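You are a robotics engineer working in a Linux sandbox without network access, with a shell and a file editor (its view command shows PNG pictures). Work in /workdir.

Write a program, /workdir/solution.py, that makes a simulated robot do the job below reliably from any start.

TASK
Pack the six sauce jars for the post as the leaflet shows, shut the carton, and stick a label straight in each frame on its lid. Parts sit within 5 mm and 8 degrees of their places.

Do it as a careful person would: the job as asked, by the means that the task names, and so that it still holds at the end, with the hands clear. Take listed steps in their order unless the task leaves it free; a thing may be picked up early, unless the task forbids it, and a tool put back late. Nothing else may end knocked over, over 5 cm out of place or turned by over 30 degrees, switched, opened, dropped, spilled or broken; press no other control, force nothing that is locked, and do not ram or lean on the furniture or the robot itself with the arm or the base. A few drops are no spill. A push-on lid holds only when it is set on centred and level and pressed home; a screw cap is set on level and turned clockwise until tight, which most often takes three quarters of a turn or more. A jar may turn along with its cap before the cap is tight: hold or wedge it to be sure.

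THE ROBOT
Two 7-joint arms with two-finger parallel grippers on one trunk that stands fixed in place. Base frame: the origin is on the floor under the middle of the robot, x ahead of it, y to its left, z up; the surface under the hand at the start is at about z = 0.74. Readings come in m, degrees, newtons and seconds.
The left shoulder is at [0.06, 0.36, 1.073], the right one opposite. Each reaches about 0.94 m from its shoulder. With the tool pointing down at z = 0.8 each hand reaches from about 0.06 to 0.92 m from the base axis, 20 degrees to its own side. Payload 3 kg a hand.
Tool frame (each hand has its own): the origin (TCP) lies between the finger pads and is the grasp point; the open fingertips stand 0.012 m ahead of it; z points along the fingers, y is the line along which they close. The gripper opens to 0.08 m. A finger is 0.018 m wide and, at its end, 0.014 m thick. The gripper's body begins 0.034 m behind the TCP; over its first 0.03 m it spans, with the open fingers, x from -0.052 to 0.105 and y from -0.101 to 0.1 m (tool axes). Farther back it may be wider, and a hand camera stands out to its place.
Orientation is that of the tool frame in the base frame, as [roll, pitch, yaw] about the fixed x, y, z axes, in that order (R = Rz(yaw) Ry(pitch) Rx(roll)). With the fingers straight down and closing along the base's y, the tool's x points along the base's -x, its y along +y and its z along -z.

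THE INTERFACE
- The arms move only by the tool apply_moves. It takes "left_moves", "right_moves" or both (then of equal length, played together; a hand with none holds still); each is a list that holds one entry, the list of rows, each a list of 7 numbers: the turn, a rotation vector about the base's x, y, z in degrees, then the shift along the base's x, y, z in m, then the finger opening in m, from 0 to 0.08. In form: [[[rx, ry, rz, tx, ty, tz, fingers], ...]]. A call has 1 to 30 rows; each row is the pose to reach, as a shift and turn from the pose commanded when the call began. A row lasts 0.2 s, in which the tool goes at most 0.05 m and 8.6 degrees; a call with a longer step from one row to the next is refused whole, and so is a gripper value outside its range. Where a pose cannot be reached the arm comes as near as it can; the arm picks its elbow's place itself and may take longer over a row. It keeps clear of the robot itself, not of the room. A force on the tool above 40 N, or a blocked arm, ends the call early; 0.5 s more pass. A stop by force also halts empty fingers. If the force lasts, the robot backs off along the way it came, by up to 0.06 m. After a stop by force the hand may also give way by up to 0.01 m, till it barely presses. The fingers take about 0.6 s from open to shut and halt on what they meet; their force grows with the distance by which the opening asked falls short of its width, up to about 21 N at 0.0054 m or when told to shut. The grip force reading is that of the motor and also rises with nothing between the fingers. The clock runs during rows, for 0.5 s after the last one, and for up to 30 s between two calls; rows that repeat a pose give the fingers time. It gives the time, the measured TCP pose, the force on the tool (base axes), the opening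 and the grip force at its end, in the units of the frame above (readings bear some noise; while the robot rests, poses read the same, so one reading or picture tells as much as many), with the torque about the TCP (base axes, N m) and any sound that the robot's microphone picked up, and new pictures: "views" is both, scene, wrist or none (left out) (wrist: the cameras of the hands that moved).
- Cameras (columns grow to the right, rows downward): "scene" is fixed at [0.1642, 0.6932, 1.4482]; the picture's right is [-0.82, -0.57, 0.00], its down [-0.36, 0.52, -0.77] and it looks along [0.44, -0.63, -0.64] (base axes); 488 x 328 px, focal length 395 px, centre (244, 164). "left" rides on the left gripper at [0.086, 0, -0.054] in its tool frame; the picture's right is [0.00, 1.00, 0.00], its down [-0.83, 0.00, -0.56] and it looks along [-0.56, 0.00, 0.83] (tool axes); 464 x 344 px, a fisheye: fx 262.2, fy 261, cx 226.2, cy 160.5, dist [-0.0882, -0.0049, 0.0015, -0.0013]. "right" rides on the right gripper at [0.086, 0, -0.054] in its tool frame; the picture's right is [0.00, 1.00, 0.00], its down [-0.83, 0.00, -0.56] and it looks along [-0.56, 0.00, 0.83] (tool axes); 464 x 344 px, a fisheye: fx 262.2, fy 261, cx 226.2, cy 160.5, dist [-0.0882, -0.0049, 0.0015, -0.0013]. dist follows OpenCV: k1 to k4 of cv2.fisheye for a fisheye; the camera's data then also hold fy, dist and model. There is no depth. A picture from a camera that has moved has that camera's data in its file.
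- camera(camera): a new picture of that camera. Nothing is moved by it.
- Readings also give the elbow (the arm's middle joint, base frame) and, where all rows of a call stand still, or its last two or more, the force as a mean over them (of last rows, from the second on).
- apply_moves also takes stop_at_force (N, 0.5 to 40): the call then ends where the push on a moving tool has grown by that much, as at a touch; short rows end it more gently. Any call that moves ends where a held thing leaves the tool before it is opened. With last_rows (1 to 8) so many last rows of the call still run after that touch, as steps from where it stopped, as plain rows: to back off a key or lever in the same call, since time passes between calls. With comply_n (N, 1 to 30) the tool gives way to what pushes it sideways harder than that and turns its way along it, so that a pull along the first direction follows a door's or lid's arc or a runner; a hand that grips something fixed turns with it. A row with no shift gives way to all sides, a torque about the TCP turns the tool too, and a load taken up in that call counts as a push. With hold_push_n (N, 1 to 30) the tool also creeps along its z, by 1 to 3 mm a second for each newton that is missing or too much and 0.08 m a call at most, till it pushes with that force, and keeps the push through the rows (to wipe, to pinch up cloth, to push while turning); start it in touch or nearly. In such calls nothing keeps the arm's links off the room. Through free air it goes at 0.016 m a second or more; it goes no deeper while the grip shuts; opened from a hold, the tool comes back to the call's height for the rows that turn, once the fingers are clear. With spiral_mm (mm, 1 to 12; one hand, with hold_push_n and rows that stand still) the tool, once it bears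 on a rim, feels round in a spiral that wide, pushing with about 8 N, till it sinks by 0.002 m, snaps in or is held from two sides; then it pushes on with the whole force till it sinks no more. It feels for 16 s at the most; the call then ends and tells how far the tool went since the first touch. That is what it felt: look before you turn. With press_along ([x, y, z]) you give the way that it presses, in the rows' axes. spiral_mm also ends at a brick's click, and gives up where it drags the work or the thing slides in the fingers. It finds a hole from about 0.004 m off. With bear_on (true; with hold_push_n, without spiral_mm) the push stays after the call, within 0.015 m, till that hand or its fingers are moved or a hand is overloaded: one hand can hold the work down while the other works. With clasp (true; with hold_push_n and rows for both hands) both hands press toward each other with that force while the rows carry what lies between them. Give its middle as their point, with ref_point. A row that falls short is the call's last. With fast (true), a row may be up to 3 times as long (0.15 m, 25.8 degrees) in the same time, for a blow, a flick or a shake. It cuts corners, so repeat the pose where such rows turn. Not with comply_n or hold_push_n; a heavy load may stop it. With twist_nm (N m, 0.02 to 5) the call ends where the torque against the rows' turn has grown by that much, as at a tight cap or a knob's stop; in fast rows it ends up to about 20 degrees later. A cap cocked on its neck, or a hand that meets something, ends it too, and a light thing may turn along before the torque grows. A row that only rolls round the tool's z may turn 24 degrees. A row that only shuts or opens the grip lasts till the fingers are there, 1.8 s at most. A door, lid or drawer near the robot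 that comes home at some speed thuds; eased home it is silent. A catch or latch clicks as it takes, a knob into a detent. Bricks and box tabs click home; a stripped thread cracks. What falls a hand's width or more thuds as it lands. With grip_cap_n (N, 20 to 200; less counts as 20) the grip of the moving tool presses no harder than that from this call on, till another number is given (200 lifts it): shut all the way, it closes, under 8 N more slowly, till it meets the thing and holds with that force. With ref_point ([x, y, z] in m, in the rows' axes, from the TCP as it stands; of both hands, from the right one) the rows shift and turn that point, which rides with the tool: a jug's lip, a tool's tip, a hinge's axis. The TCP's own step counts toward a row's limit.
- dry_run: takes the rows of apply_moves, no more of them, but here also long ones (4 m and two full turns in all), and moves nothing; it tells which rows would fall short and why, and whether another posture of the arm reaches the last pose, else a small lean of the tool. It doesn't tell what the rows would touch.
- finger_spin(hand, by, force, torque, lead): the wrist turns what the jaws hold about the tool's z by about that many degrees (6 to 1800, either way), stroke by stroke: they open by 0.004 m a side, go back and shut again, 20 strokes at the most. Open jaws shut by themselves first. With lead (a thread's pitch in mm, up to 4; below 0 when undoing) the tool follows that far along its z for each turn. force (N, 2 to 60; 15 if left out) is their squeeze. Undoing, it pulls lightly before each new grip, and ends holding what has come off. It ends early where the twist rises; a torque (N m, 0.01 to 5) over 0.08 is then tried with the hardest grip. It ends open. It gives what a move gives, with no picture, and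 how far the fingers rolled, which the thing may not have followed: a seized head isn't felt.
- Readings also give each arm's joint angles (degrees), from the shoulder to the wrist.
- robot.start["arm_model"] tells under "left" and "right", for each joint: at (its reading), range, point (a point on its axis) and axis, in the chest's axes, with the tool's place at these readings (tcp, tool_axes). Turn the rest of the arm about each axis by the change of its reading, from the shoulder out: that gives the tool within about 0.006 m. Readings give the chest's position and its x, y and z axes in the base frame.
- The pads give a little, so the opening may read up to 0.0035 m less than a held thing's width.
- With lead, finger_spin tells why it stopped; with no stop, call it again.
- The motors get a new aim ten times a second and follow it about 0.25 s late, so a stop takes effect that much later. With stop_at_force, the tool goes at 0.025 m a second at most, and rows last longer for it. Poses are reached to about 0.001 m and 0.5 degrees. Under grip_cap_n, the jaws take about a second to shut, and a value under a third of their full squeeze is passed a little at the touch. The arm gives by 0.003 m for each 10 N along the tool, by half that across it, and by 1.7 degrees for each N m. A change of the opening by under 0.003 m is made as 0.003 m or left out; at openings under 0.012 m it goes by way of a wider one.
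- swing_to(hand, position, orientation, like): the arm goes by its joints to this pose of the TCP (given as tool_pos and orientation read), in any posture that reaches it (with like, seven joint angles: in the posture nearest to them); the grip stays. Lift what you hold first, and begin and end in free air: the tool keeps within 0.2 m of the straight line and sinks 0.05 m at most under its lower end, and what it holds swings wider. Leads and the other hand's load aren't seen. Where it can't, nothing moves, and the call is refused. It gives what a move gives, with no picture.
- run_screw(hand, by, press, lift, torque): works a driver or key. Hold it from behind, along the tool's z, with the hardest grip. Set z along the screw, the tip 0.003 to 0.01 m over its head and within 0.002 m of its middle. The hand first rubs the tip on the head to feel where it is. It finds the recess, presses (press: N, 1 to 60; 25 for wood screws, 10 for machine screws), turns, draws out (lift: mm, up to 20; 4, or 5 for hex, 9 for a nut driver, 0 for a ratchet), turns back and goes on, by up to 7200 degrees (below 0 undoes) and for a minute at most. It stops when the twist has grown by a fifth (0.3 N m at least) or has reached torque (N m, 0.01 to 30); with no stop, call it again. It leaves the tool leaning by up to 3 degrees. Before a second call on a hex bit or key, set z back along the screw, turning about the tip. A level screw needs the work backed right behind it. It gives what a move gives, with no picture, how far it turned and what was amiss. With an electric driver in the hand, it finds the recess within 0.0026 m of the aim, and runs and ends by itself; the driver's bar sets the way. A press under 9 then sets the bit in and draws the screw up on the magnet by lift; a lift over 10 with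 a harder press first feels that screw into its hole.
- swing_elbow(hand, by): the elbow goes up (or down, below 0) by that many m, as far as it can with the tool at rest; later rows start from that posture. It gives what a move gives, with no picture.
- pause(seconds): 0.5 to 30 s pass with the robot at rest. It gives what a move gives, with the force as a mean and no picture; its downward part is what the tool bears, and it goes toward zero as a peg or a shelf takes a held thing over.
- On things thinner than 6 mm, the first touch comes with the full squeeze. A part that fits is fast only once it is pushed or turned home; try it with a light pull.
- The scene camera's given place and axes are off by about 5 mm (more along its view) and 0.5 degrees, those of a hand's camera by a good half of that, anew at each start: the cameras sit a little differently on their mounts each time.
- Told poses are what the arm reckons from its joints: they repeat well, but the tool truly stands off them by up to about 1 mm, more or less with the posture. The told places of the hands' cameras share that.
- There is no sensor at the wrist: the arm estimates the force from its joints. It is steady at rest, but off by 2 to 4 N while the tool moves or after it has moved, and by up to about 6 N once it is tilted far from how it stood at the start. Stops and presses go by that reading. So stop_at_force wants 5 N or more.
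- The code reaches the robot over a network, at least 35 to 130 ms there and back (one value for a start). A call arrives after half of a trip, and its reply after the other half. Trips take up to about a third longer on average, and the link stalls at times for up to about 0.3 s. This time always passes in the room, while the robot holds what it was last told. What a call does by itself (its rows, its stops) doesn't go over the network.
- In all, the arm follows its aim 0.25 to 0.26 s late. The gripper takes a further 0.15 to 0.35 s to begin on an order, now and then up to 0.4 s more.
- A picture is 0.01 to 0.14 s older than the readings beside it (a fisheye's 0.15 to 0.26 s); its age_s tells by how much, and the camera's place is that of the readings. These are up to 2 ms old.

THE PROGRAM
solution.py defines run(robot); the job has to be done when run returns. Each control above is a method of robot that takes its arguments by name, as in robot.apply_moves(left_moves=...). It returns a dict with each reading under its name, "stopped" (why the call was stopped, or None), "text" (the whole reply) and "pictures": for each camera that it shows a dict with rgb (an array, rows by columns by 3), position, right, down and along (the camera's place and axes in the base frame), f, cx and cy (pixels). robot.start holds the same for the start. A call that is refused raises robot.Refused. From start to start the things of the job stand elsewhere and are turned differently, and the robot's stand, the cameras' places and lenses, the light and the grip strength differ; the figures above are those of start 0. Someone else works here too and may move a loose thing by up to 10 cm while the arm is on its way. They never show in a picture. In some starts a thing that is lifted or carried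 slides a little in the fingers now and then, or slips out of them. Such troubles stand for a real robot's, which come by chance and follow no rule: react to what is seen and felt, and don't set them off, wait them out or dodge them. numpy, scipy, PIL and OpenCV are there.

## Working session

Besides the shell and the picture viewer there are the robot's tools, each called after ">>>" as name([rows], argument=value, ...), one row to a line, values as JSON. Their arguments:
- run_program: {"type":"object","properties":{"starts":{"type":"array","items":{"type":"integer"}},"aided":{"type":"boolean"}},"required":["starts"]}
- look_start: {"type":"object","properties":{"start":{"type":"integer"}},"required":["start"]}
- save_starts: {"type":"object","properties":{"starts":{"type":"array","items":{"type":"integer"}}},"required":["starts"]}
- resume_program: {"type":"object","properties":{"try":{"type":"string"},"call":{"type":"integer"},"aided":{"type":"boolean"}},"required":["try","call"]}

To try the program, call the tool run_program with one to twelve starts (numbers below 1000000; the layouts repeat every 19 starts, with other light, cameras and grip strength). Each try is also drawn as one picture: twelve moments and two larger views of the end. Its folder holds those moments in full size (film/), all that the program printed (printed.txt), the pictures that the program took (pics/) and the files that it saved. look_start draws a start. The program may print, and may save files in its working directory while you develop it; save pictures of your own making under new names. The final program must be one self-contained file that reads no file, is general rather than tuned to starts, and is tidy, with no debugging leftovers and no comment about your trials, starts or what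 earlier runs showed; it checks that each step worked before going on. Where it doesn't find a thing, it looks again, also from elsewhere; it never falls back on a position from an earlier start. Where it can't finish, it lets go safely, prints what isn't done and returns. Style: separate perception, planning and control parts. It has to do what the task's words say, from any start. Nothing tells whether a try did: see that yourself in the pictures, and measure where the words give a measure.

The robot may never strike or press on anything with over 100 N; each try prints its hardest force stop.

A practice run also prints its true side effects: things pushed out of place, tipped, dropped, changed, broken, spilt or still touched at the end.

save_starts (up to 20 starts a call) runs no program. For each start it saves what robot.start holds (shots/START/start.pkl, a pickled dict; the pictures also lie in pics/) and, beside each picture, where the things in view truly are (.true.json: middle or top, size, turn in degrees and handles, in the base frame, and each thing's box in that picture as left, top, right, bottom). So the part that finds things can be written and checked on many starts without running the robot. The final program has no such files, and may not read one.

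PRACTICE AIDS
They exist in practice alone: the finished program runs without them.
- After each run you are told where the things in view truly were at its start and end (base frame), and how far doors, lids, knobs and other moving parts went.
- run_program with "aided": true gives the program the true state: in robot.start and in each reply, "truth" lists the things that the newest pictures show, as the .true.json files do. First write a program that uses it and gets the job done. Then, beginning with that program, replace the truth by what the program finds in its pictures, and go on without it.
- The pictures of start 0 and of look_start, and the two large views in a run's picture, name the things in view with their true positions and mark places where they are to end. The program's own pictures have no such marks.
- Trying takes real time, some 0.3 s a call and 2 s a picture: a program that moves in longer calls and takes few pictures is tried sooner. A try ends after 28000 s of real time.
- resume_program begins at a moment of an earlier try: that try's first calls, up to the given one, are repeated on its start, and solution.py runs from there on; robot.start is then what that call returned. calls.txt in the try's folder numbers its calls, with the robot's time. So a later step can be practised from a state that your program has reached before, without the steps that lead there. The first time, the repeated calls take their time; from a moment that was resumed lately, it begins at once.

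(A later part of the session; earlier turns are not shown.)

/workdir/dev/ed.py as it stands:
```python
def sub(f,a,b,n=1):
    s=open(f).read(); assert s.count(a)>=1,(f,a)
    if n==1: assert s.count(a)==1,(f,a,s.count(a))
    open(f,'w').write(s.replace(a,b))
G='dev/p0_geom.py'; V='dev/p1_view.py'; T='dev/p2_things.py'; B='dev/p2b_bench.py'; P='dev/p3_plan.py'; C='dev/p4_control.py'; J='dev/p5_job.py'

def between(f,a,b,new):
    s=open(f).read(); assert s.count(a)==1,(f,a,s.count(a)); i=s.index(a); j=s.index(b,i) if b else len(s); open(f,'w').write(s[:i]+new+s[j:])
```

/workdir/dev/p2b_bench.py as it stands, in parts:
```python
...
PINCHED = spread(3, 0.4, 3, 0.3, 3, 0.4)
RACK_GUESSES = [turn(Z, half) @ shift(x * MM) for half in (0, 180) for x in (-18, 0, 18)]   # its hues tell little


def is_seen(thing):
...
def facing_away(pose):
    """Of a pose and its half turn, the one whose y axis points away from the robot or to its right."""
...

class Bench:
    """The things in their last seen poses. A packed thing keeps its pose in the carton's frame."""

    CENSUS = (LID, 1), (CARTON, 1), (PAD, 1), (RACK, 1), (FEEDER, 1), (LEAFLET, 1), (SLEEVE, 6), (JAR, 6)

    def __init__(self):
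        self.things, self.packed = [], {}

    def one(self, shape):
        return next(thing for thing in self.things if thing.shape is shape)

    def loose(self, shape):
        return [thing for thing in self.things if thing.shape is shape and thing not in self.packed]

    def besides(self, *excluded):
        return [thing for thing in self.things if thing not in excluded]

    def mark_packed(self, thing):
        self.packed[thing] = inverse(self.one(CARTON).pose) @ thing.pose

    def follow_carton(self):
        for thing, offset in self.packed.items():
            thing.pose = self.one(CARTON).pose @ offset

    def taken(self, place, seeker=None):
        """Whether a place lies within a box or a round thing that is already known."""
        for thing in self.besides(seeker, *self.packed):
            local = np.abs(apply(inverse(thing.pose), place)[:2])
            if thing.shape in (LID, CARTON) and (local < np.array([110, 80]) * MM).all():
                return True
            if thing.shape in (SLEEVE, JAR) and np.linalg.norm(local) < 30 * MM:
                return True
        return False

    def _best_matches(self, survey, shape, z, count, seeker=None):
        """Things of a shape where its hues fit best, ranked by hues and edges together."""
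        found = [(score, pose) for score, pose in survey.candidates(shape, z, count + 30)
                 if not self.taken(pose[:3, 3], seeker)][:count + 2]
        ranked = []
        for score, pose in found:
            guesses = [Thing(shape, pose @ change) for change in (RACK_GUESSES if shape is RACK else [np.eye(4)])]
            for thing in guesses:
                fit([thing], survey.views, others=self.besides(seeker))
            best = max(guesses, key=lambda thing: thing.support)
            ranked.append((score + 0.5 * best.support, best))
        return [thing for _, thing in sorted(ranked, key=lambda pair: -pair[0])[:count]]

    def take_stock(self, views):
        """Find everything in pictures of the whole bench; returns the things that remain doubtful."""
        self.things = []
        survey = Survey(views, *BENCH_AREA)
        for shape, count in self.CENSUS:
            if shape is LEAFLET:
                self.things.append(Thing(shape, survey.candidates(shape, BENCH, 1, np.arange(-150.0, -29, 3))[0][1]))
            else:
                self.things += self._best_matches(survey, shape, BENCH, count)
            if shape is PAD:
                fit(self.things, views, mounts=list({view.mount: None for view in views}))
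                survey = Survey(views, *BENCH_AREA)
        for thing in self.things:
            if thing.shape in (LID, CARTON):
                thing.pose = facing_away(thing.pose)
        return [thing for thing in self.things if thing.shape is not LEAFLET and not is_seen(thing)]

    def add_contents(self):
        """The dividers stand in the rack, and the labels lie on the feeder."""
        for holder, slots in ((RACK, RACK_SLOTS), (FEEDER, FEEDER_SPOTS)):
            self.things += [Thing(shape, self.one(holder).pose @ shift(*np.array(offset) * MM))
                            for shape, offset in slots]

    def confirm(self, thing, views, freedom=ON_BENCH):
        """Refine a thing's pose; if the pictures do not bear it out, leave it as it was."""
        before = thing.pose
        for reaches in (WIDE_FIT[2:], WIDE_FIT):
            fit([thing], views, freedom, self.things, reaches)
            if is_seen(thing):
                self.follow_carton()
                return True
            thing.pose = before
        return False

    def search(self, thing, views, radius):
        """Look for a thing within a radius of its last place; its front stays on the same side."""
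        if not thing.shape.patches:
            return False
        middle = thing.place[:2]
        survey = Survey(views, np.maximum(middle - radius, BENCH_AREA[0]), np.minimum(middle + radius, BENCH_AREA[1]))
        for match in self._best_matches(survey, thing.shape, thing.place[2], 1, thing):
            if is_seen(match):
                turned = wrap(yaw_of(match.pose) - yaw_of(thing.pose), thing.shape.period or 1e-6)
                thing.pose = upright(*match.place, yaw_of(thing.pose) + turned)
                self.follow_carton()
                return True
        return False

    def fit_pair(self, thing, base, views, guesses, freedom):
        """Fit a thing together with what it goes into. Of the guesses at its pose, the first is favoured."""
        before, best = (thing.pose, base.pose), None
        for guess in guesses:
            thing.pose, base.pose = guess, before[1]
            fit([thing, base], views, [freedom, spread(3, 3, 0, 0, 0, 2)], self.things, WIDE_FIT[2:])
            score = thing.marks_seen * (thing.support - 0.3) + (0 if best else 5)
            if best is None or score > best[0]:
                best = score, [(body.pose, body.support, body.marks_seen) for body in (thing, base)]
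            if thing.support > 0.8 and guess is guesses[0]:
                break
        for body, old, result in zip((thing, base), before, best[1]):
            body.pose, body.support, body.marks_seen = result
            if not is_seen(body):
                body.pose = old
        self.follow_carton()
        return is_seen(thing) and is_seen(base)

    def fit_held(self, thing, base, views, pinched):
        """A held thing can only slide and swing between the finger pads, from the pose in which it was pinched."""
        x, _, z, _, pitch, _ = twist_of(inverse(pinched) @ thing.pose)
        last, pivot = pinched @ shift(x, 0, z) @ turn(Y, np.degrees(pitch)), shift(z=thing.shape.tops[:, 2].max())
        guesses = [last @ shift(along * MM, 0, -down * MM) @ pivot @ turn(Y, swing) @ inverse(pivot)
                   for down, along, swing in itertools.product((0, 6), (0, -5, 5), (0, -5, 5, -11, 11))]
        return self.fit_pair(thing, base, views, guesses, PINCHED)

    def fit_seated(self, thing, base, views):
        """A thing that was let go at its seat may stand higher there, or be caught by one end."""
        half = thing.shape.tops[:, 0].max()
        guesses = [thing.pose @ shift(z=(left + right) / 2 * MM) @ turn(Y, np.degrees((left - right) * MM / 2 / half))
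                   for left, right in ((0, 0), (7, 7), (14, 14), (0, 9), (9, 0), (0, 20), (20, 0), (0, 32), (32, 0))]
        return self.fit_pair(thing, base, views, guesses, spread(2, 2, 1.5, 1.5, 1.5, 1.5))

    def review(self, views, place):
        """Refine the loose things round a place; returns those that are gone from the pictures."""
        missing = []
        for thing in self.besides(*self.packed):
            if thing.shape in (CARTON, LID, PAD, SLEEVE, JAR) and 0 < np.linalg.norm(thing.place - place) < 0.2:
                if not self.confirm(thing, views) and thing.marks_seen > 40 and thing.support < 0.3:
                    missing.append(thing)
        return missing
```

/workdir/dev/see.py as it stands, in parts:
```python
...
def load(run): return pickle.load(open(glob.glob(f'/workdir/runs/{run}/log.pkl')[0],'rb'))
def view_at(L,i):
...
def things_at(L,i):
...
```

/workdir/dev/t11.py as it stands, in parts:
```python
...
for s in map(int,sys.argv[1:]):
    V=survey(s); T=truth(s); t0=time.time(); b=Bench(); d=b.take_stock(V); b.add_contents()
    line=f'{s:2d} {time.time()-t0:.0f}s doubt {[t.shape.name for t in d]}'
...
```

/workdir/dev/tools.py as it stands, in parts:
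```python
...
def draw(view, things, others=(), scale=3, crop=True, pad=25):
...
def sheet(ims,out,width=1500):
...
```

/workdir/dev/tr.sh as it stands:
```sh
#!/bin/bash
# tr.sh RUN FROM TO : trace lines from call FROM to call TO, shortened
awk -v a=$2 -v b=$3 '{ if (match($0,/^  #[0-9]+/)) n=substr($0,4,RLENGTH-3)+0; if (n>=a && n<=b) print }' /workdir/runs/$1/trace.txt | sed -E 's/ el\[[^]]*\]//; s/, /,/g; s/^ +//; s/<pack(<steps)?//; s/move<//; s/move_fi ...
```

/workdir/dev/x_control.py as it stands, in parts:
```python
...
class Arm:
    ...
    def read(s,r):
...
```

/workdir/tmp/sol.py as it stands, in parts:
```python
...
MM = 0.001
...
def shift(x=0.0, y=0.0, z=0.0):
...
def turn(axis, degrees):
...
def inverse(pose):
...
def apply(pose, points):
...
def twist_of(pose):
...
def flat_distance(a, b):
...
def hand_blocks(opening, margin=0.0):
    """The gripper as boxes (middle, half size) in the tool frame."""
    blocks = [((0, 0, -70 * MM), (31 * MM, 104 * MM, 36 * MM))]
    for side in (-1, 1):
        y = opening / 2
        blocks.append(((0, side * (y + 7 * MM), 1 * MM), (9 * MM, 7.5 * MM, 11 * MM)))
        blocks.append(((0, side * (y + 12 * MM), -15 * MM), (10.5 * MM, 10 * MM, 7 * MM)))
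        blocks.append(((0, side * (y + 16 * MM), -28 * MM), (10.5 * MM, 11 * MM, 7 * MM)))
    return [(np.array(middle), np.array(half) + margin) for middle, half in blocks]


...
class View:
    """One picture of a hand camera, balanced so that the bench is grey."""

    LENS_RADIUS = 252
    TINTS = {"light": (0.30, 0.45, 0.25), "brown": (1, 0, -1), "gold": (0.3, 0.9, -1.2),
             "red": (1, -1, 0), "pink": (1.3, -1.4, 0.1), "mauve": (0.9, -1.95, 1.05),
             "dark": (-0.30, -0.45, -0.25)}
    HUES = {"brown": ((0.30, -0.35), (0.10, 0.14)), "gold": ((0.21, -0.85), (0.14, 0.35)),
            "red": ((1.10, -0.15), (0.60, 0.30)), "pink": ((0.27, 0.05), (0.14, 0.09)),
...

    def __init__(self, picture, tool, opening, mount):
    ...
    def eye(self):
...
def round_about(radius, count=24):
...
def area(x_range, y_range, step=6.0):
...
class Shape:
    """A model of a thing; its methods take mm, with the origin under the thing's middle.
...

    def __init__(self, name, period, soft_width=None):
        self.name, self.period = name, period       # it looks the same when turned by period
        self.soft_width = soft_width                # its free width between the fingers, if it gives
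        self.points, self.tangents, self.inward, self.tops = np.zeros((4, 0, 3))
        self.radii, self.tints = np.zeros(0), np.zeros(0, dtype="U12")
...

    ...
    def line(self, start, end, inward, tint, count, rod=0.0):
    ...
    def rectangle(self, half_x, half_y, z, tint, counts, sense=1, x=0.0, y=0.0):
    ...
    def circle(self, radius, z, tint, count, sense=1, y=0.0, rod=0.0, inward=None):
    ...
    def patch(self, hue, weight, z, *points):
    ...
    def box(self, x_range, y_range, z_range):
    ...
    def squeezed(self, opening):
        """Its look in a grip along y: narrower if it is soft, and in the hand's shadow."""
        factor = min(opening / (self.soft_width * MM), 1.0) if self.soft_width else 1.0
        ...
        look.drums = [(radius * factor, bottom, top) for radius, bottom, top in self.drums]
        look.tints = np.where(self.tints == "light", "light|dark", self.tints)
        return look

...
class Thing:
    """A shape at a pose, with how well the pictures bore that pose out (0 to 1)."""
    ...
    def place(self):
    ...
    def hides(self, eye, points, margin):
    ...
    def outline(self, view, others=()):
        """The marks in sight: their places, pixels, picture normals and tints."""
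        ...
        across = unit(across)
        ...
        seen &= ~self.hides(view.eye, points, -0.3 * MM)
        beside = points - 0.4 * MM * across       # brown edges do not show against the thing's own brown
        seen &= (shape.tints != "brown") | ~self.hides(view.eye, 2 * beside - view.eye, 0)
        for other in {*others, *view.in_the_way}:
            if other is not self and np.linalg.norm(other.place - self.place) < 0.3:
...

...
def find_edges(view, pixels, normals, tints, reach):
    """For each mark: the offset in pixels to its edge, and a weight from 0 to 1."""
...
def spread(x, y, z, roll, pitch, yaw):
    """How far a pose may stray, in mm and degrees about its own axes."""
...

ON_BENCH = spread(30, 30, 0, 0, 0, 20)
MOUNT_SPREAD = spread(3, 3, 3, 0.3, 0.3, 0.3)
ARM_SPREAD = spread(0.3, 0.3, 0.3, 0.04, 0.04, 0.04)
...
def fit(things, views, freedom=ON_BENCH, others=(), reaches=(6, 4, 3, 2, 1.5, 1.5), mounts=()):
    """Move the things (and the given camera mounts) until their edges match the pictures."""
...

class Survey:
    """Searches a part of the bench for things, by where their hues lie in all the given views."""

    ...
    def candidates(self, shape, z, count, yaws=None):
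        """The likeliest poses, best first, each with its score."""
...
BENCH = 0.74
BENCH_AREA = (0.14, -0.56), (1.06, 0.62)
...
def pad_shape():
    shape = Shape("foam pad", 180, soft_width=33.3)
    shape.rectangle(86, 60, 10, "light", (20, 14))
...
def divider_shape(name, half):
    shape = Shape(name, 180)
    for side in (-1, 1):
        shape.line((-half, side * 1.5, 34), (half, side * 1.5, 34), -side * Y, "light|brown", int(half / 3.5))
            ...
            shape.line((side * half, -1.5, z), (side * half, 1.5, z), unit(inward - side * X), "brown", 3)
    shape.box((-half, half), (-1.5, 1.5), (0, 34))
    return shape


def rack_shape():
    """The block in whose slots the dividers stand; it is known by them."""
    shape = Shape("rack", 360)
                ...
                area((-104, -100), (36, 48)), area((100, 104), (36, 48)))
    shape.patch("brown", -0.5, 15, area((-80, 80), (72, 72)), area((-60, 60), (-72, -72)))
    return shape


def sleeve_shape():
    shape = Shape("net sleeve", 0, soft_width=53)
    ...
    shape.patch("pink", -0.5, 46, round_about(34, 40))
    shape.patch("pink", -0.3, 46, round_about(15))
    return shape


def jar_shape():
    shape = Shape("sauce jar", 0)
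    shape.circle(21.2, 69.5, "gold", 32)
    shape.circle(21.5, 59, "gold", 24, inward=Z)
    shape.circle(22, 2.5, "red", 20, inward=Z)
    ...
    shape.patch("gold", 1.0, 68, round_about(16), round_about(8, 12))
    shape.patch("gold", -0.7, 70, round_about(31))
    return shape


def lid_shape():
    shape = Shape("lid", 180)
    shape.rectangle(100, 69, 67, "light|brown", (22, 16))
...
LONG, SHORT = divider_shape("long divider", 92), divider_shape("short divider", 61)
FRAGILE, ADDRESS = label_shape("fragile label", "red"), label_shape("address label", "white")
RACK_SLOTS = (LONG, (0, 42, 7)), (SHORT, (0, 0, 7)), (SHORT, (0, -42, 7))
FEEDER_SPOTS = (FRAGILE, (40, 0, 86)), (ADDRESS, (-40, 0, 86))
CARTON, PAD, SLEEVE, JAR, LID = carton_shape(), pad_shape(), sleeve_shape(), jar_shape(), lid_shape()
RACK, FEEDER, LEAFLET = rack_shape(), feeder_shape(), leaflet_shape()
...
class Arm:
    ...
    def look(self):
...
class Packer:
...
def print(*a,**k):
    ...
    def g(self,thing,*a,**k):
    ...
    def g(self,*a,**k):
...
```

View /workdir/tmp/a.png

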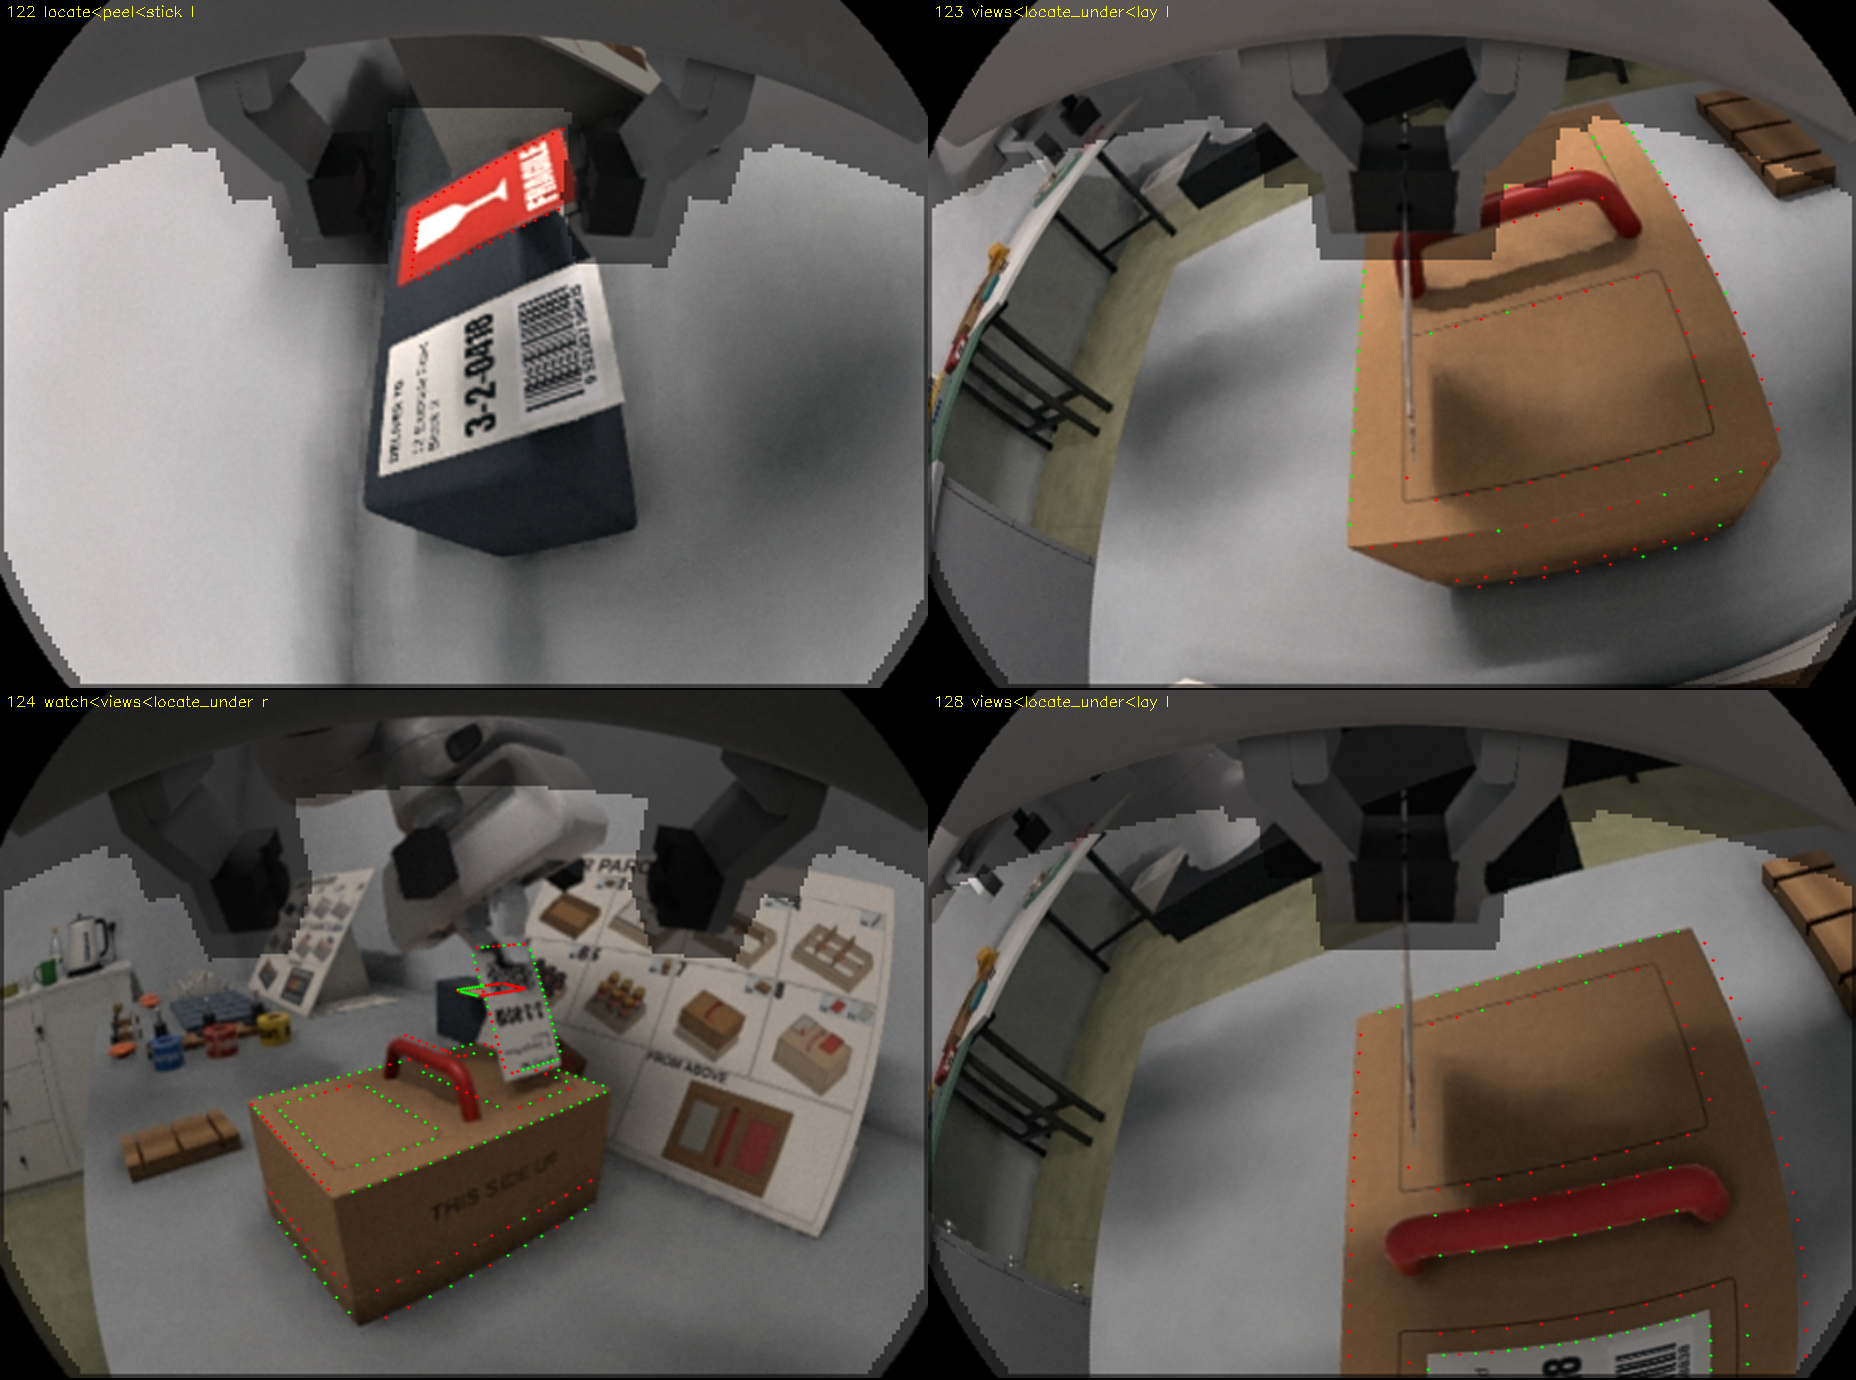

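```bash
cd /workdir; dev/tr.sh 016_start7 355 426 150 | grep -E "PIC|confirm"; python3 - <<'EOF'
exec(open('dev/see.py').read())
L=load('016_start7'); idx=[i for i,e in enumerate(L) if e[0].startswith('watch') ][-4:]
ims=[]
for i in idx:
    v=view_at(L,i); ths=things_at(L,min(i+1,len(L)-1) if i in idx[1::2] else i)
    ims.append(draw(v,[t for t in ths if t.shape in (LID,) or (t.shape in(FRAGILE,ADDRESS) and t.place[0]<0.7)],ths,scale=3,crop=True,pad=30))
sheet(ims,'tmp/a.png',1500); print(idx)
EOF
```

```text
#356 PIC 125 l views<insert
#360 PIC 127 l locate<peel<stick
confirm address label -> True sup 1.00/52 [767.4 508.6 826.0 | 0 0.0 -90.5] moved [-2.7 -0.9 0 | 0 0 0]
#370 PIC 128 l views<locate_under<lay
confirm lid -> True sup 0.75/263 [564.5 149.7 764.0 | 0 0.0 -83.2] moved [0 0.0 0 | 0 0.0 0]
#388 PIC 130 l views<lay<stick
confirm lid -> True sup 0.81/258 [564.5 149.7 764.0 | 0 0.0 -83.2] moved [0 0.0 0 | 0 0.0 0]
confirm address label -> True sup 1.00/60 [557.1 203.4 831.2 | 0 0 -83.0] moved [0.8 -1.1 0 | 0 0 0.2]
#392 PIC 132 l locate<peel<stick
confirm fragile label -> True sup 1.00/52 [767.4 428.7 826.0 | 0 0.0 -90.5] moved [-2.7 -0.2 0 | 0 0 0]
#402 PIC 133 l views<locate_under<lay
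confirm lid -> True sup 0.81/268 [564.5 149.7 764.0 | 0 0.0 -83.2] moved [0 0.0 0 | 0 0.0 0]
#420 PIC 135 l views<lay<stick
confirm lid -> True sup 0.72/274 [564.5 149.7 764.0 | 0 0.0 -83.2] moved [0 0.0 0 | 0 0.0 0]
confirm fragile label -> True sup 1.00/75 [571.7 95.0 831.2 | 0 0.0 -83.5] moved [0.2 0.7 0 | 0 0.0 -0.2]
[129, 131, 134, 136]
```

View /workdir/tmp/a.png

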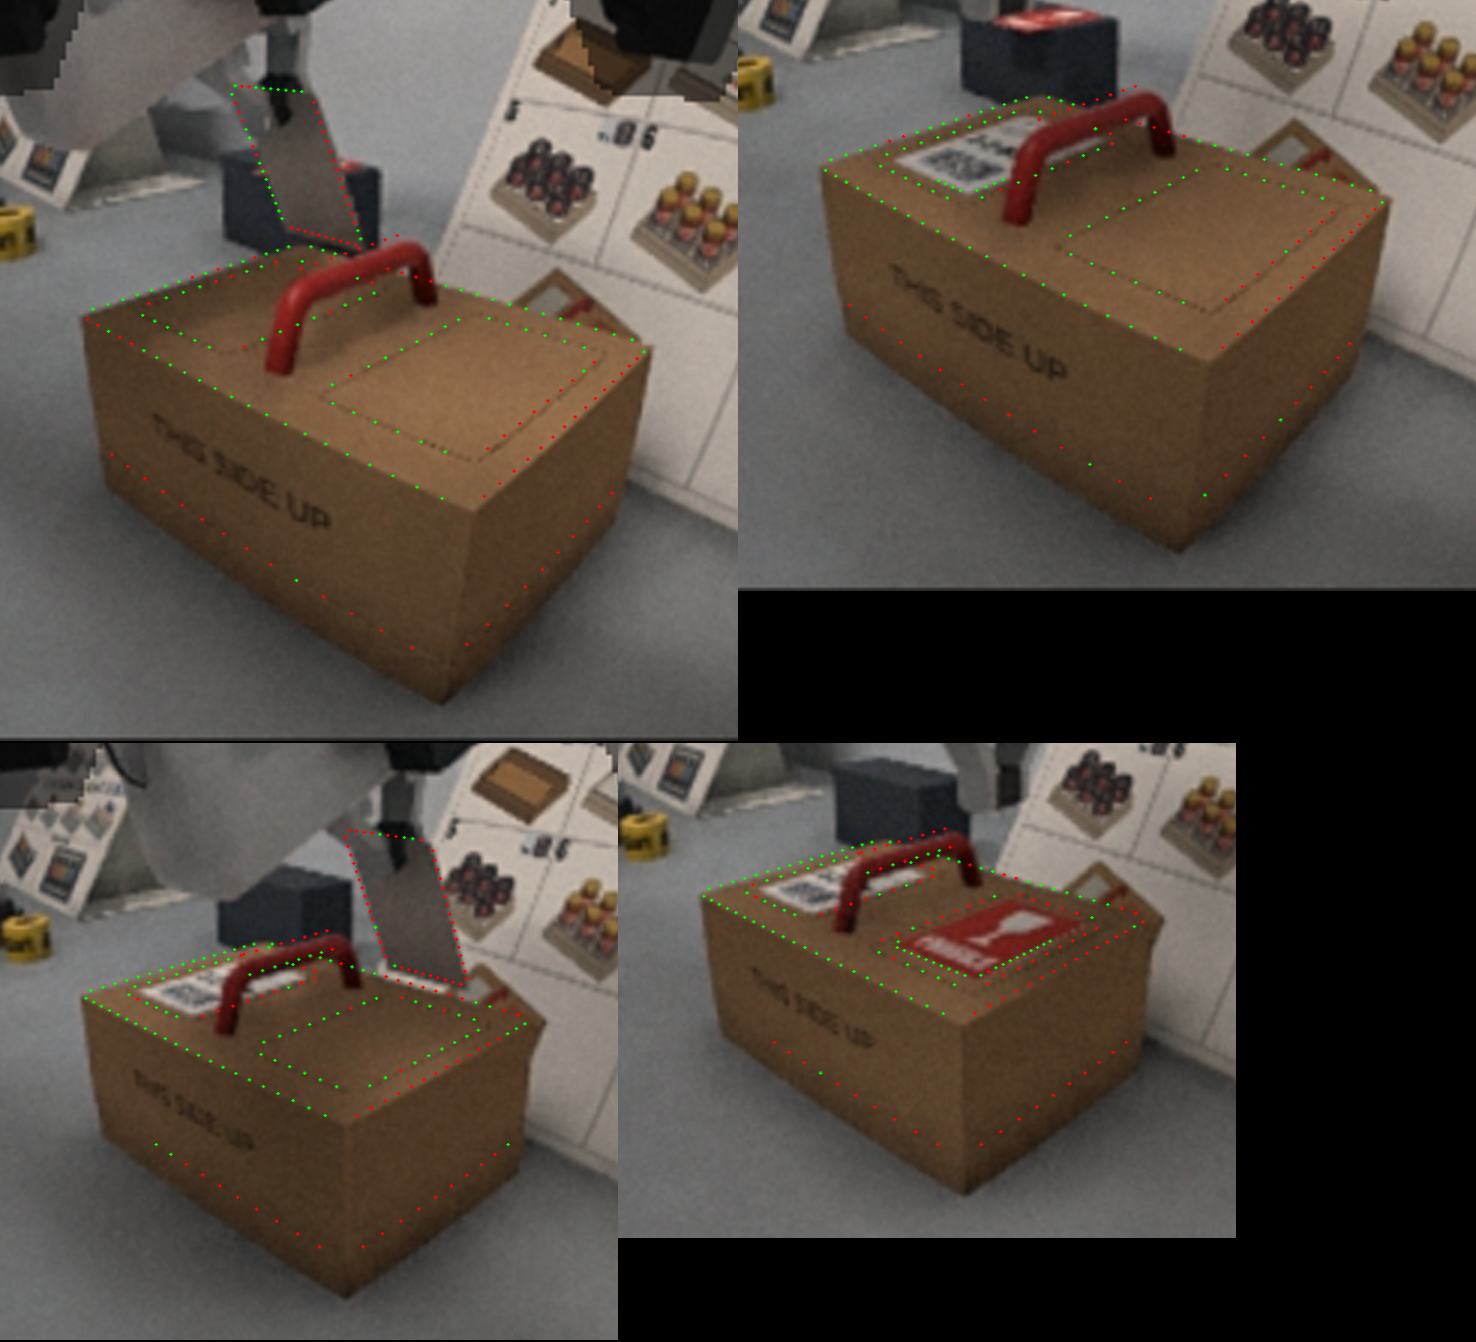

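```bash
cd /workdir; cp -r dev tmp/dev016; python3 - <<'EOF'
exec(open('dev/ed.py').read())
# ---- view
sub(V,'''"red": (1, -1, 0), "pink": (1.3, -1.4, 0.1), "mauve": (0.9, -1.95, 1.05),
             "dark": (-0.30, -0.45, -0.25)}''','''"red": (1, -1, 0), "pink": (1.3, -1.4, 0.1), "mauve": (0.9, -1.95, 1.05),
             "yellow": (0.3, 1.0, -0.6), "dark": (-0.30, -0.45, -0.25)}''')
sub(V,'''    def __init__(self, name, period, soft_width=None):
        self.name, self.period = name, period       # it looks the same when turned by period
        self.soft_width = soft_width                # its free width between the fingers, if it gives
''','''    def __init__(self, name, period, soft_width=None, held_tint=None):
        self.name, self.period = name, period       # it looks the same when turned by period
        self.soft_width = soft_width                # its free width between the fingers, if it gives
        self.held_tint = held_tint                  # if its edges look different in the hand's shadow
        self.guesses = [np.eye(4)]                  # poses that a match of its patches may stand for
        self.fallen = None                          # a shape with the patches of its look when it lies on its side
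''')
sub(V,'''        look.tints = np.where(self.tints == "light", "light|dark", self.tints)
''','''        look.tints = np.full(len(self.tints), self.held_tint) if self.held_tint else self.tints
''')
sub(V,'''        """Its look in a grip along y: narrower if it is soft, and in the hand's shadow."""''','''        """Its look in a grip along y."""''')
sub(V,'''        beside = points - 0.4 * MM * across       # brown edges do not show against the thing's own brown
        seen &= (shape.tints != "brown") | ~self.hides(view.eye, 2 * beside - view.eye, 0)
''','''        beside = points - 0.4 * MM * across       # these tints do not show against the thing's own faces
        seen &= ~np.isin(shape.tints, ("brown", "gold")) | ~self.hides(view.eye, 2 * beside - view.eye, 0)
''')
sub(V,'''ON_BENCH = spread(30, 30, 0, 0, 0, 20)
''','''def in_own_axes(freedom, pose):
    """A spread in the axes of a thing at a pose, from that in the axes round it."""
    return (freedom.reshape(2, 3) @ np.abs(pose[:3, :3])).ravel()


ON_BENCH = spread(30, 30, 0, 0, 0, 20)
''')
sub(V,'''class Survey:
''','''def evidence(thing, pose, views):
    """How many of a thing's marks would lie near edges if it had this pose."""
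    trial, total = copy.copy(thing), 0.0
    trial.pose = pose
    for view in views:
        _, pixels, normals, tints = trial.outline(view)
        if len(pixels):
            offset, weight = find_edges(view, pixels, normals, tints, 4)
            total += (weight * np.exp(-(offset / 3) ** 2)).sum()
    return total


def fit_from(guesses, things, views, freedom, others):
    """Fit things, the first one from the best of several guesses at its pose. The first guess is favoured."""
    thing, homes = things[0], [body.pose for body in things[1:]]

    def attempt(guess, bonus=0):
        for body, pose in zip(things, [guess, *homes]):
            body.pose = pose
        fit(things, views, freedom, others)
        return (thing.marks_seen * (thing.support - 0.3) + bonus,
                [(body.pose, body.support, body.marks_seen) for body in things])

    results = [attempt(guesses[0], 5)]
    if thing.support < 0.88 and thing.marks_seen:
        least = 0.7 * evidence(thing, thing.pose, views)
        ranked = sorted(((evidence(thing, guess, views), guess) for guess in guesses[1:]), key=lambda pair: -pair[0])
        results += [attempt(guess) for score, guess in ranked[:3] if score > least]
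    for body, outcome in zip(things, max(results, key=lambda result: result[0])[1]):
        body.pose, body.support, body.marks_seen = outcome


class Survey:
''')
# ---- things
sub(T,'Shape("foam pad", 180, soft_width=33.3)','Shape("foam pad", 180, soft_width=33.3, held_tint="light|dark")')
sub(T,'''    shape = Shape(name, 180)
    shape.rectangle(25, 40''','''    shape = Shape(name, 180, held_tint="light|dark|red")
    shape.rectangle(25, 40''')
sub(T,'''    shape.box((-half, half), (-1.5, 1.5), (0, 34))
''','''    shape.box((-half, half), (-1.5, 1.5), (0, 34))
    for z in (10, 26):
        shape.patch("brown", 0.5, z, area((4 - half, half - 4), (0, 0)))
    shape.patch("brown", -0.5, 42, area((-half, half), (0, 0)))
    shape.patch("brown", -0.5, 18, *(area((side * (half + 5), side * (half + 11)), (0, 0)) for side in (-1, 1)))
''')
sub(T,'''    shape.patch("brown", -0.5, 15, area((-80, 80), (72, 72)), area((-60, 60), (-72, -72)))
''','''    shape.patch("brown", -0.5, 15, area((-80, 80), (72, 72)), area((-60, 60), (-72, -72)))
    shape.guesses = [turn(Z, half) @ shift(x * MM) for half in (0, 180) for x in (-18, 0, 18)]
''')
sub(T,'''def sleeve_shape():''','''def on_its_side(radius, height):
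    """A shape for the patches of a round thing that lies with its top towards x."""
    shape = Shape("fallen", 360)
    shape.guesses = [shift((x - height / 2) * MM, 0, radius * MM) @ turn(Y, 90) for x in (0, -6, 6)]
    return shape


def sleeve_shape():''')
sub(T,'''    shape.patch("pink", -0.3, 46, round_about(15))
''','''    shape.patch("pink", -0.3, 46, round_about(15))
    shape.fallen = on_its_side(26.5, 48)
    for y in (0, 15, 24):
        z = 26.5 + np.sqrt(25 ** 2 - y ** 2)
        shape.fallen.patch("pink", 0.4, z, area((-22, 22), (-y, y), 44))
        shape.fallen.patch("pink", -0.2, z, area((-32, 32), (-y, y), 64))
''')
between(T,'''    shape.circle(21.5, 59, "gold", 24, inward=Z)''','''    for side in (-1, 1):
        shape.line((0, 0, 58)''','''    shape.circle(21.5, 59.2, "yellow", 24, inward=Z)
    for z, inward in ((40, Z), (15.5, -Z), (1.5, Z)):
        shape.circle(22, z, "red", 20, inward=inward)
''')
sub(T,'''    shape.patch("gold", -0.7, 70, round_about(31))
''','''    shape.patch("gold", -0.7, 70, round_about(31))
    shape.fallen = on_its_side(22, 70)
    shape.fallen.patch("gold", 0.4, 42, area((27, 33), (-9, 9)))
    shape.fallen.patch("red", 0.6, 42, area((9, 20), (-9, 9)), area((-31, -24), (-9, 9)))
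    shape.fallen.patch("red", -0.4, 42, area((-15, 0), (-9, 9)))
''')
# ---- bench
sub(B,'''RACK_GUESSES = [turn(Z, half) @ shift(x * MM) for half in (0, 180) for x in (-18, 0, 18)]   # its hues tell little
''','')
between(B,'class Bench:',None,'''class Bench:
    """The things in their last seen poses. A packed thing keeps its pose in the parcel's frame."""

    CENSUS = (LID, 1), (CARTON, 1), (PAD, 1), (RACK, 1), (FEEDER, 1), (LEAFLET, 1), (SLEEVE, 6), (JAR, 6)

    def __init__(self):
        self.things, self.packed = [], {}
        self.parcel = None      # the carton, and its lid once it is shut
        self.spots = []         # where parts stood, and may stand again

    def one(self, shape):
        return next(thing for thing in self.things if thing.shape is shape)

    def loose(self, shape):
        return [thing for thing in self.things if thing.shape is shape and thing not in self.packed]

    def besides(self, *excluded):
        return [thing for thing in self.things if thing not in excluded]

    def mark_packed(self, thing):
        if thing.shape is LID:
            self.things, self.packed, self.parcel = self.besides(self.parcel, *self.packed), {}, thing
        else:
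            self.packed[thing] = inverse(self.parcel.pose) @ thing.pose

    def _accept(self, thing, before):
        """Keep a newly fitted pose if the pictures bear it out; returns whether they do."""
        if not is_seen(thing):
            thing.pose = before
        elif thing in self.packed:
            self.mark_packed(thing)
        for part, offset in self.packed.items():
            part.pose = self.parcel.pose @ offset
        return is_seen(thing)

    def taken(self, place, seeker=None):
        """Whether a place lies within a thing that is already known."""
        for thing in self.besides(seeker, *self.packed):
            half = {LID: (110, 80), CARTON: (110, 80), SLEEVE: (25, 25), JAR: (25, 25), LONG: (92, 12), SHORT: (61, 12)}
            if (np.abs(apply(inverse(thing.pose), place)[:2]) < np.array(half.get(thing.shape, 0)) * MM).all():
                return True
        return False

    def _best_matches(self, survey, shape, pattern, z, count, seeker=None):
        """Things of a shape where a pattern of hues fits best, ranked by hues and edges together."""
        found = [(score, pose) for score, pose in survey.candidates(pattern, z, count + 30)
                 if not self.taken(pose[:3, 3], seeker)][:count + 2]
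        ranked = []
        for score, pose in found:
            guesses = [Thing(shape, pose @ guess) for guess in pattern.guesses]
            for thing in guesses:
                fit([thing], survey.views, in_own_axes(ON_BENCH, thing.pose), self.besides(seeker))
            best = max(guesses, key=lambda thing: thing.support)
            ranked.append((score + 0.5 * best.support, best))
        return [thing for _, thing in sorted(ranked, key=lambda pair: -pair[0])[:count]]

    def take_stock(self, views):
        """Find everything in pictures of the whole bench; returns the things that remain doubtful."""
        self.things = []
        survey = Survey(views, *BENCH_AREA)
        for shape, count in self.CENSUS:
            if shape is LEAFLET:
                self.things.append(Thing(shape, survey.candidates(shape, BENCH, 1, np.arange(-150.0, -29, 3))[0][1]))
            else:
                self.things += self._best_matches(survey, shape, shape, BENCH, count)
            if shape is PAD:
                fit(self.things, views, mounts=list({view.mount: None for view in views}))
                survey = Survey(views, *BENCH_AREA)
        doubtful = [thing for thing in self.things if thing.shape is not LEAFLET and not is_seen(thing)]
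        self.parcel = self.one(CARTON)
        for thing in self.parcel, self.one(LID):
            thing.pose = facing_away(thing.pose)
        self.spots = [thing.pose for thing in self.things if thing.shape in (PAD, SLEEVE, JAR)]
        for holder, slots in (RACK, RACK_SLOTS), (FEEDER, FEEDER_SPOTS):
            self.things += [Thing(shape, self.one(holder).pose @ shift(*np.array(offset) * MM))
                            for shape, offset in slots]
        return doubtful

    def confirm(self, thing, views):
        """Refine a thing's pose; if the pictures do not bear it out, leave it as it was."""
        before = thing.pose
        guesses = [shift(x * MM, y * MM) @ before for x, y in itertools.product((0, -4, 4, -8, 8), repeat=2)]
        fit_from(guesses, [thing], views, in_own_axes(ON_BENCH, before), self.things)
        return self._accept(thing, before)

    def search(self, thing, views, radius):
        """Look for a thing, upright or fallen, within a radius of its last place; its front stays on the same side."""
        shape, before, middle = thing.shape, thing.pose, thing.place[:2]
        survey = Survey(views, np.maximum(middle - radius, BENCH_AREA[0]), np.minimum(middle + radius, BENCH_AREA[1]))
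        ways = [(shape, BENCH), (shape.fallen, BENCH)] if shape.fallen else [(shape, thing.place[2])]
        matches = [match for pattern, z in ways for match in self._best_matches(survey, shape, pattern, z, 1, thing)]
        match = max(filter(is_seen, matches), key=lambda match: match.support, default=None)
        if match is None:
            return False
        flipped = shape.period == 180 and match.pose[:3, 0] @ before[:3, 0] < 0
        thing.pose, thing.support, thing.marks_seen = match.pose @ turn(Z, 180 * flipped), match.support, match.marks_seen
        return self._accept(thing, before)

    def fit_pair(self, thing, base, views, guesses, freedom):
        """Fit a thing together with what it goes into; returns whether the thing is seen."""
        before = thing.pose, base.pose
        fit_from(guesses, [thing, base], views, [freedom, spread(3, 3, 0, 0, 0, 2)], self.things)
        self._accept(base, before[1])
        return self._accept(thing, before[0])

    def fit_held(self, thing, base, views, tool, pinch):
        """A held thing can only slide and swing between the finger pads, from the pose in which it was pinched."""
        x, _, z, _, swing, _ = twist_of(inverse(tool) @ thing.pose @ inverse(pinch))
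        guesses = [tool @ shift(x + along * MM, 0, z + out * MM) @ turn(Y, np.degrees(swing) + more) @ pinch
                   for out, along, more in itertools.product((0, 3, 6, 9), (0, -4, 4), (0, -3, 3, -7, 7, -12, 12))]
        return self.fit_pair(thing, base, views, guesses, in_own_axes(PINCHED, pinch))

    def fit_seated(self, thing, base, views):
        """A thing that was let go at its seat may stand higher there, or be caught by one end."""
        half, heights = thing.shape.tops[:, 0].max(), (0, 4, 9, 15, 22, 32)
        guesses = [thing.pose @ shift(z=(left + right) / 2 * MM) @ turn(Y, np.degrees((left - right) * MM / 2 / half))
                   for left, right in itertools.product(heights, heights)]
        return self.fit_pair(thing, base, views, guesses, spread(2, 2, 1.5, 1.5, 1.5, 1.5))

    def review(self, views, place):
        """Refine the loose things round a place; returns those that are gone from the pictures."""
        missing = []
        for thing in self.besides(*self.packed):
            if thing.shape in (CARTON, LID, PAD, SLEEVE, JAR) and 0 < np.linalg.norm(thing.place - place) < 0.2:
                if not self.confirm(thing, views) and thing.marks_seen > 40 and thing.support < 0.3:
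                    missing.append(thing)
        return missing
''')
EOF
sed -i 's/; b.add_contents()//' dev/t11.py
(for g in "7 0 3 6" "10 16 18 12"; do OMP_NUM_THREADS=1 python3 dev/t11.py $g & done; wait) 2>&1 | sort -n; cat dev/t10.py
```

```text
 0 10s doubt [] | lid 0.95 | carto 0.95 1/0 | foam  1.00 1/0 | rack 0.81 0/0 | label 1.00 | net s 0.89 1/0 | sauce 0.67 1/0
 3 10s doubt [] | lid 0.90 | carto 0.94 1/0 | foam  1.00 1/0 | rack 0.78 1/0 | label 0.99 | net s 0.76 2/0 | sauce 0.76 2/0
 6 10s doubt [] | lid 0.90 | carto 0.92 1/0 | foam  1.00 0/0 | rack 0.76 1/0 | label 0.96 | net s 0.69 2/0 | sauce 0.61 1/0
 7 11s doubt [] | lid 0.93 | carto 0.96 2/0 | foam  1.00 2/0 | rack 0.82 3/0 | label 1.00 | net s 0.89 3/0 | sauce 0.64 3/0
10 10s doubt [] | lid 0.90 | carto 0.97 2/0 | foam  1.00 3/0 | rack 0.83 3/0 | label 0.89 | net s 0.81 3/0 | sauce 0.65 3/0
12 10s doubt [] | lid 0.85 | carto 0.94 4/0 | foam  1.00 5/0 | rack 0.79 4/0 | label 0.98 | net s 0.71 4/0 | sauce 0.68 4/0
16 11s doubt [] | lid 0.88 | carto 0.95 0/0 | foam  1.00 1/0 | rack 0.84 1/0 | label 0.84 | net s 0.87 1/0 | sauce 0.66 1/0
18 10s doubt [] | lid 0.84 | carto 0.92 1/1 | foam  1.00 1/0 | rack 0.83 2/0 | label 1.00 | net s 0.72 1/0 | sauce 0.72 1/0
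# offline: in-hand fits on logged pictures
import sys,time
runs=sys.argv[1:]; sys.argv=['x']
exec(open('dev/see.py').read())
def true_of(tr,thing):
    name={'carton':'jar carton','lid':'carton lid'}.get(thing.shape.name,thing.shape.name)
    mid=apply(thing.pose,[0,0,{'lid':0.051}.get(thing.shape.name,thing.shape.tops[:,2].max()/2)])
    t=min([t for t in tr if t['name']==name],key=lambda t:np.linalg.norm(np.array(t['centre'])-mid))
    return (np.array(t['centre'])-mid)@thing.pose[:3,:3]*1000,t['tilt']
for run in runs:
    L=load(run); key=None; n=0
    for i,(nm,side,p,T,o,m,ths,tr) in enumerate(L):
        held=[k for k,th in enumerate(ths) if len(th)>2 and th[2]]
        if not held: key=None
        if nm.startswith('watch') or not held: continue
        b=Bench(); b.things=things_at(L,i); part=b.things[held[0]]
        if key!=held[0]: key=held[0]; pinch=inverse(T)@part.pose; grip=pinch; n=0
        n+=1
        if n>4: continue
        views=[view_at(L,i)]
        if i+1<len(L) and L[i+1][0].startswith('watch'):
            w=view_at(L,i+1); w.stance.freedom=OTHER_ARM_SPREAD; w.in_the_way=[hand_as_thing(T,o)]; views.append(w)
        part.pose=T@grip; t0=time.process_time(); carton=b.one(CARTON)
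        ok=b.fit_held(part,carton,views,T@pinch); grip=inverse(T)@part.pose
        e,tilt=true_of(tr,part); tw=twist_of(inverse(T@pinch)@part.pose)
        print(run,i,part.shape.name,ok,f'{part.support:.2f}/{part.marks_seen} c{carton.support:.2f}','slide',np.round(tw[:3]*1000,1),np.round(np.degrees(tw[3:]),1),'err',np.round(e,1),'tilt %.1f vs %d'%(lean_of(part.pose),tilt),'%.1fs'%(time.process_time()-t0))
```

```bash
cd /workdir; cat > tmp/q.py <<'EOF'
exec(open('dev/see.py').read())
import collections
def stats(pairs,shape):
    acc=collections.defaultdict(list)
    for th,v,others in pairs:
        P,px,n,t=th.outline(v,others)
        if not len(P): continue
        off,w=find_edges(v,px,n,t,2.5); loc=apply(inverse(th.pose),P)/MM; d=np.linalg.norm(P-v.eye,axis=1)
        for l,tt,o,ww,dd in zip(loc,t,off,w,d):
            z=round(l[2],1); key=(tt,z if any(abs(z-q)<0.06 for q in (69.5,59.2,40,15.5,1.5)) else 'side')
            acc[key].append((o,ww,o*dd/262/MM))
    for k,a in acc.items():
        a=np.array(a); g=a[:,1]>0.2; print('  ',k,len(a),'edge %.2f ok %.2f med %.2f px %.2f mm'%(g.mean(),(g&(abs(a[:,0])<1)).mean(),np.median(a[g,0]),np.median(a[g,2])))
far=[];near=[]
for run in ('016_start13','016_start7','016_start1','016_start2'):
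    L=load(run); k=[i for i,e in enumerate(L) if e[0].startswith('locate<approach')][0]
    ths=things_at(L,k); V=[view_at(L,i) for i in range(6)]
    for i,v in enumerate(V): v.mount.pose=[e[5] for e in L if e[1]==L[i][1]][-1]
    for t in ths:
        if t.shape is JAR: fit([t],V,others=ths); far+=[(t,v,ths) for v in V]
    for i,e in enumerate(L):
        if e[0].startswith(('pick','locate<app')):
            ths=things_at(L,i); v=view_at(L,i); t=min(ths,key=lambda t:flat_distance(t.pose,v.tool))
            if t.shape is JAR: fit([t],[v],others=ths); near.append((t,v,ths))
print('far'); stats(far,JAR); print('near'); stats(near,JAR); print([round(t.support,2) for t,_,_ in near])
EOF
python3 tmp/q.py
```

```text
far
   ('gold', 69.5) 1955 edge 1.00 ok 0.87 med 0.44 px 0.74 mm
   ('yellow', 59.2) 1192 edge 0.85 ok 0.63 med 0.15 px 0.26 mm
   ('red', 40.0) 1043 edge 0.85 ok 0.70 med 0.20 px 0.37 mm
   ('red', 15.5) 982 edge 0.62 ok 0.42 med -0.63 px -1.17 mm
   ('red', 1.5) 937 edge 0.84 ok 0.65 med 0.56 px 1.05 mm
   ('gold', 'side') 376 edge 1.00 ok 0.88 med 0.41 px 0.66 mm
   ('red', 'side') 582 edge 1.00 ok 0.94 med 0.06 px 0.09 mm
near
   ('gold', 69.5) 696 edge 1.00 ok 0.99 med 0.32 px 0.16 mm
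   ('yellow', 59.2) 363 edge 0.83 ok 0.80 med 0.15 px 0.07 mm
   ('red', 40.0) 267 edge 0.82 ok 0.69 med -0.29 px -0.15 mm
   ('red', 15.5) 261 edge 0.75 ok 0.56 med -0.61 px -0.38 mm
   ('red', 1.5) 255 edge 0.81 ok 0.71 med 0.19 px 0.12 mm
   ('gold', 'side') 132 edge 1.00 ok 0.97 med -0.42 px -0.21 mm
   ('red', 'side') 198 edge 0.93 ok 0.29 med -1.29 px -0.70 mm
[0.79, 0.74, 0.81, 0.78, 0.83, 0.78, 0.76, 0.77, 0.83, 0.83, 0.77, 0.8, 0.7, 0.78, 0.83, 0.79, 0.8, 0.76, 0.77, 0.79, 0.78, 0.73, 0.71, 0.78, 0.8, 0.82, 0.72, 0.8, 0.75, 0.71, 0.81, 0.8, 0.79]
```

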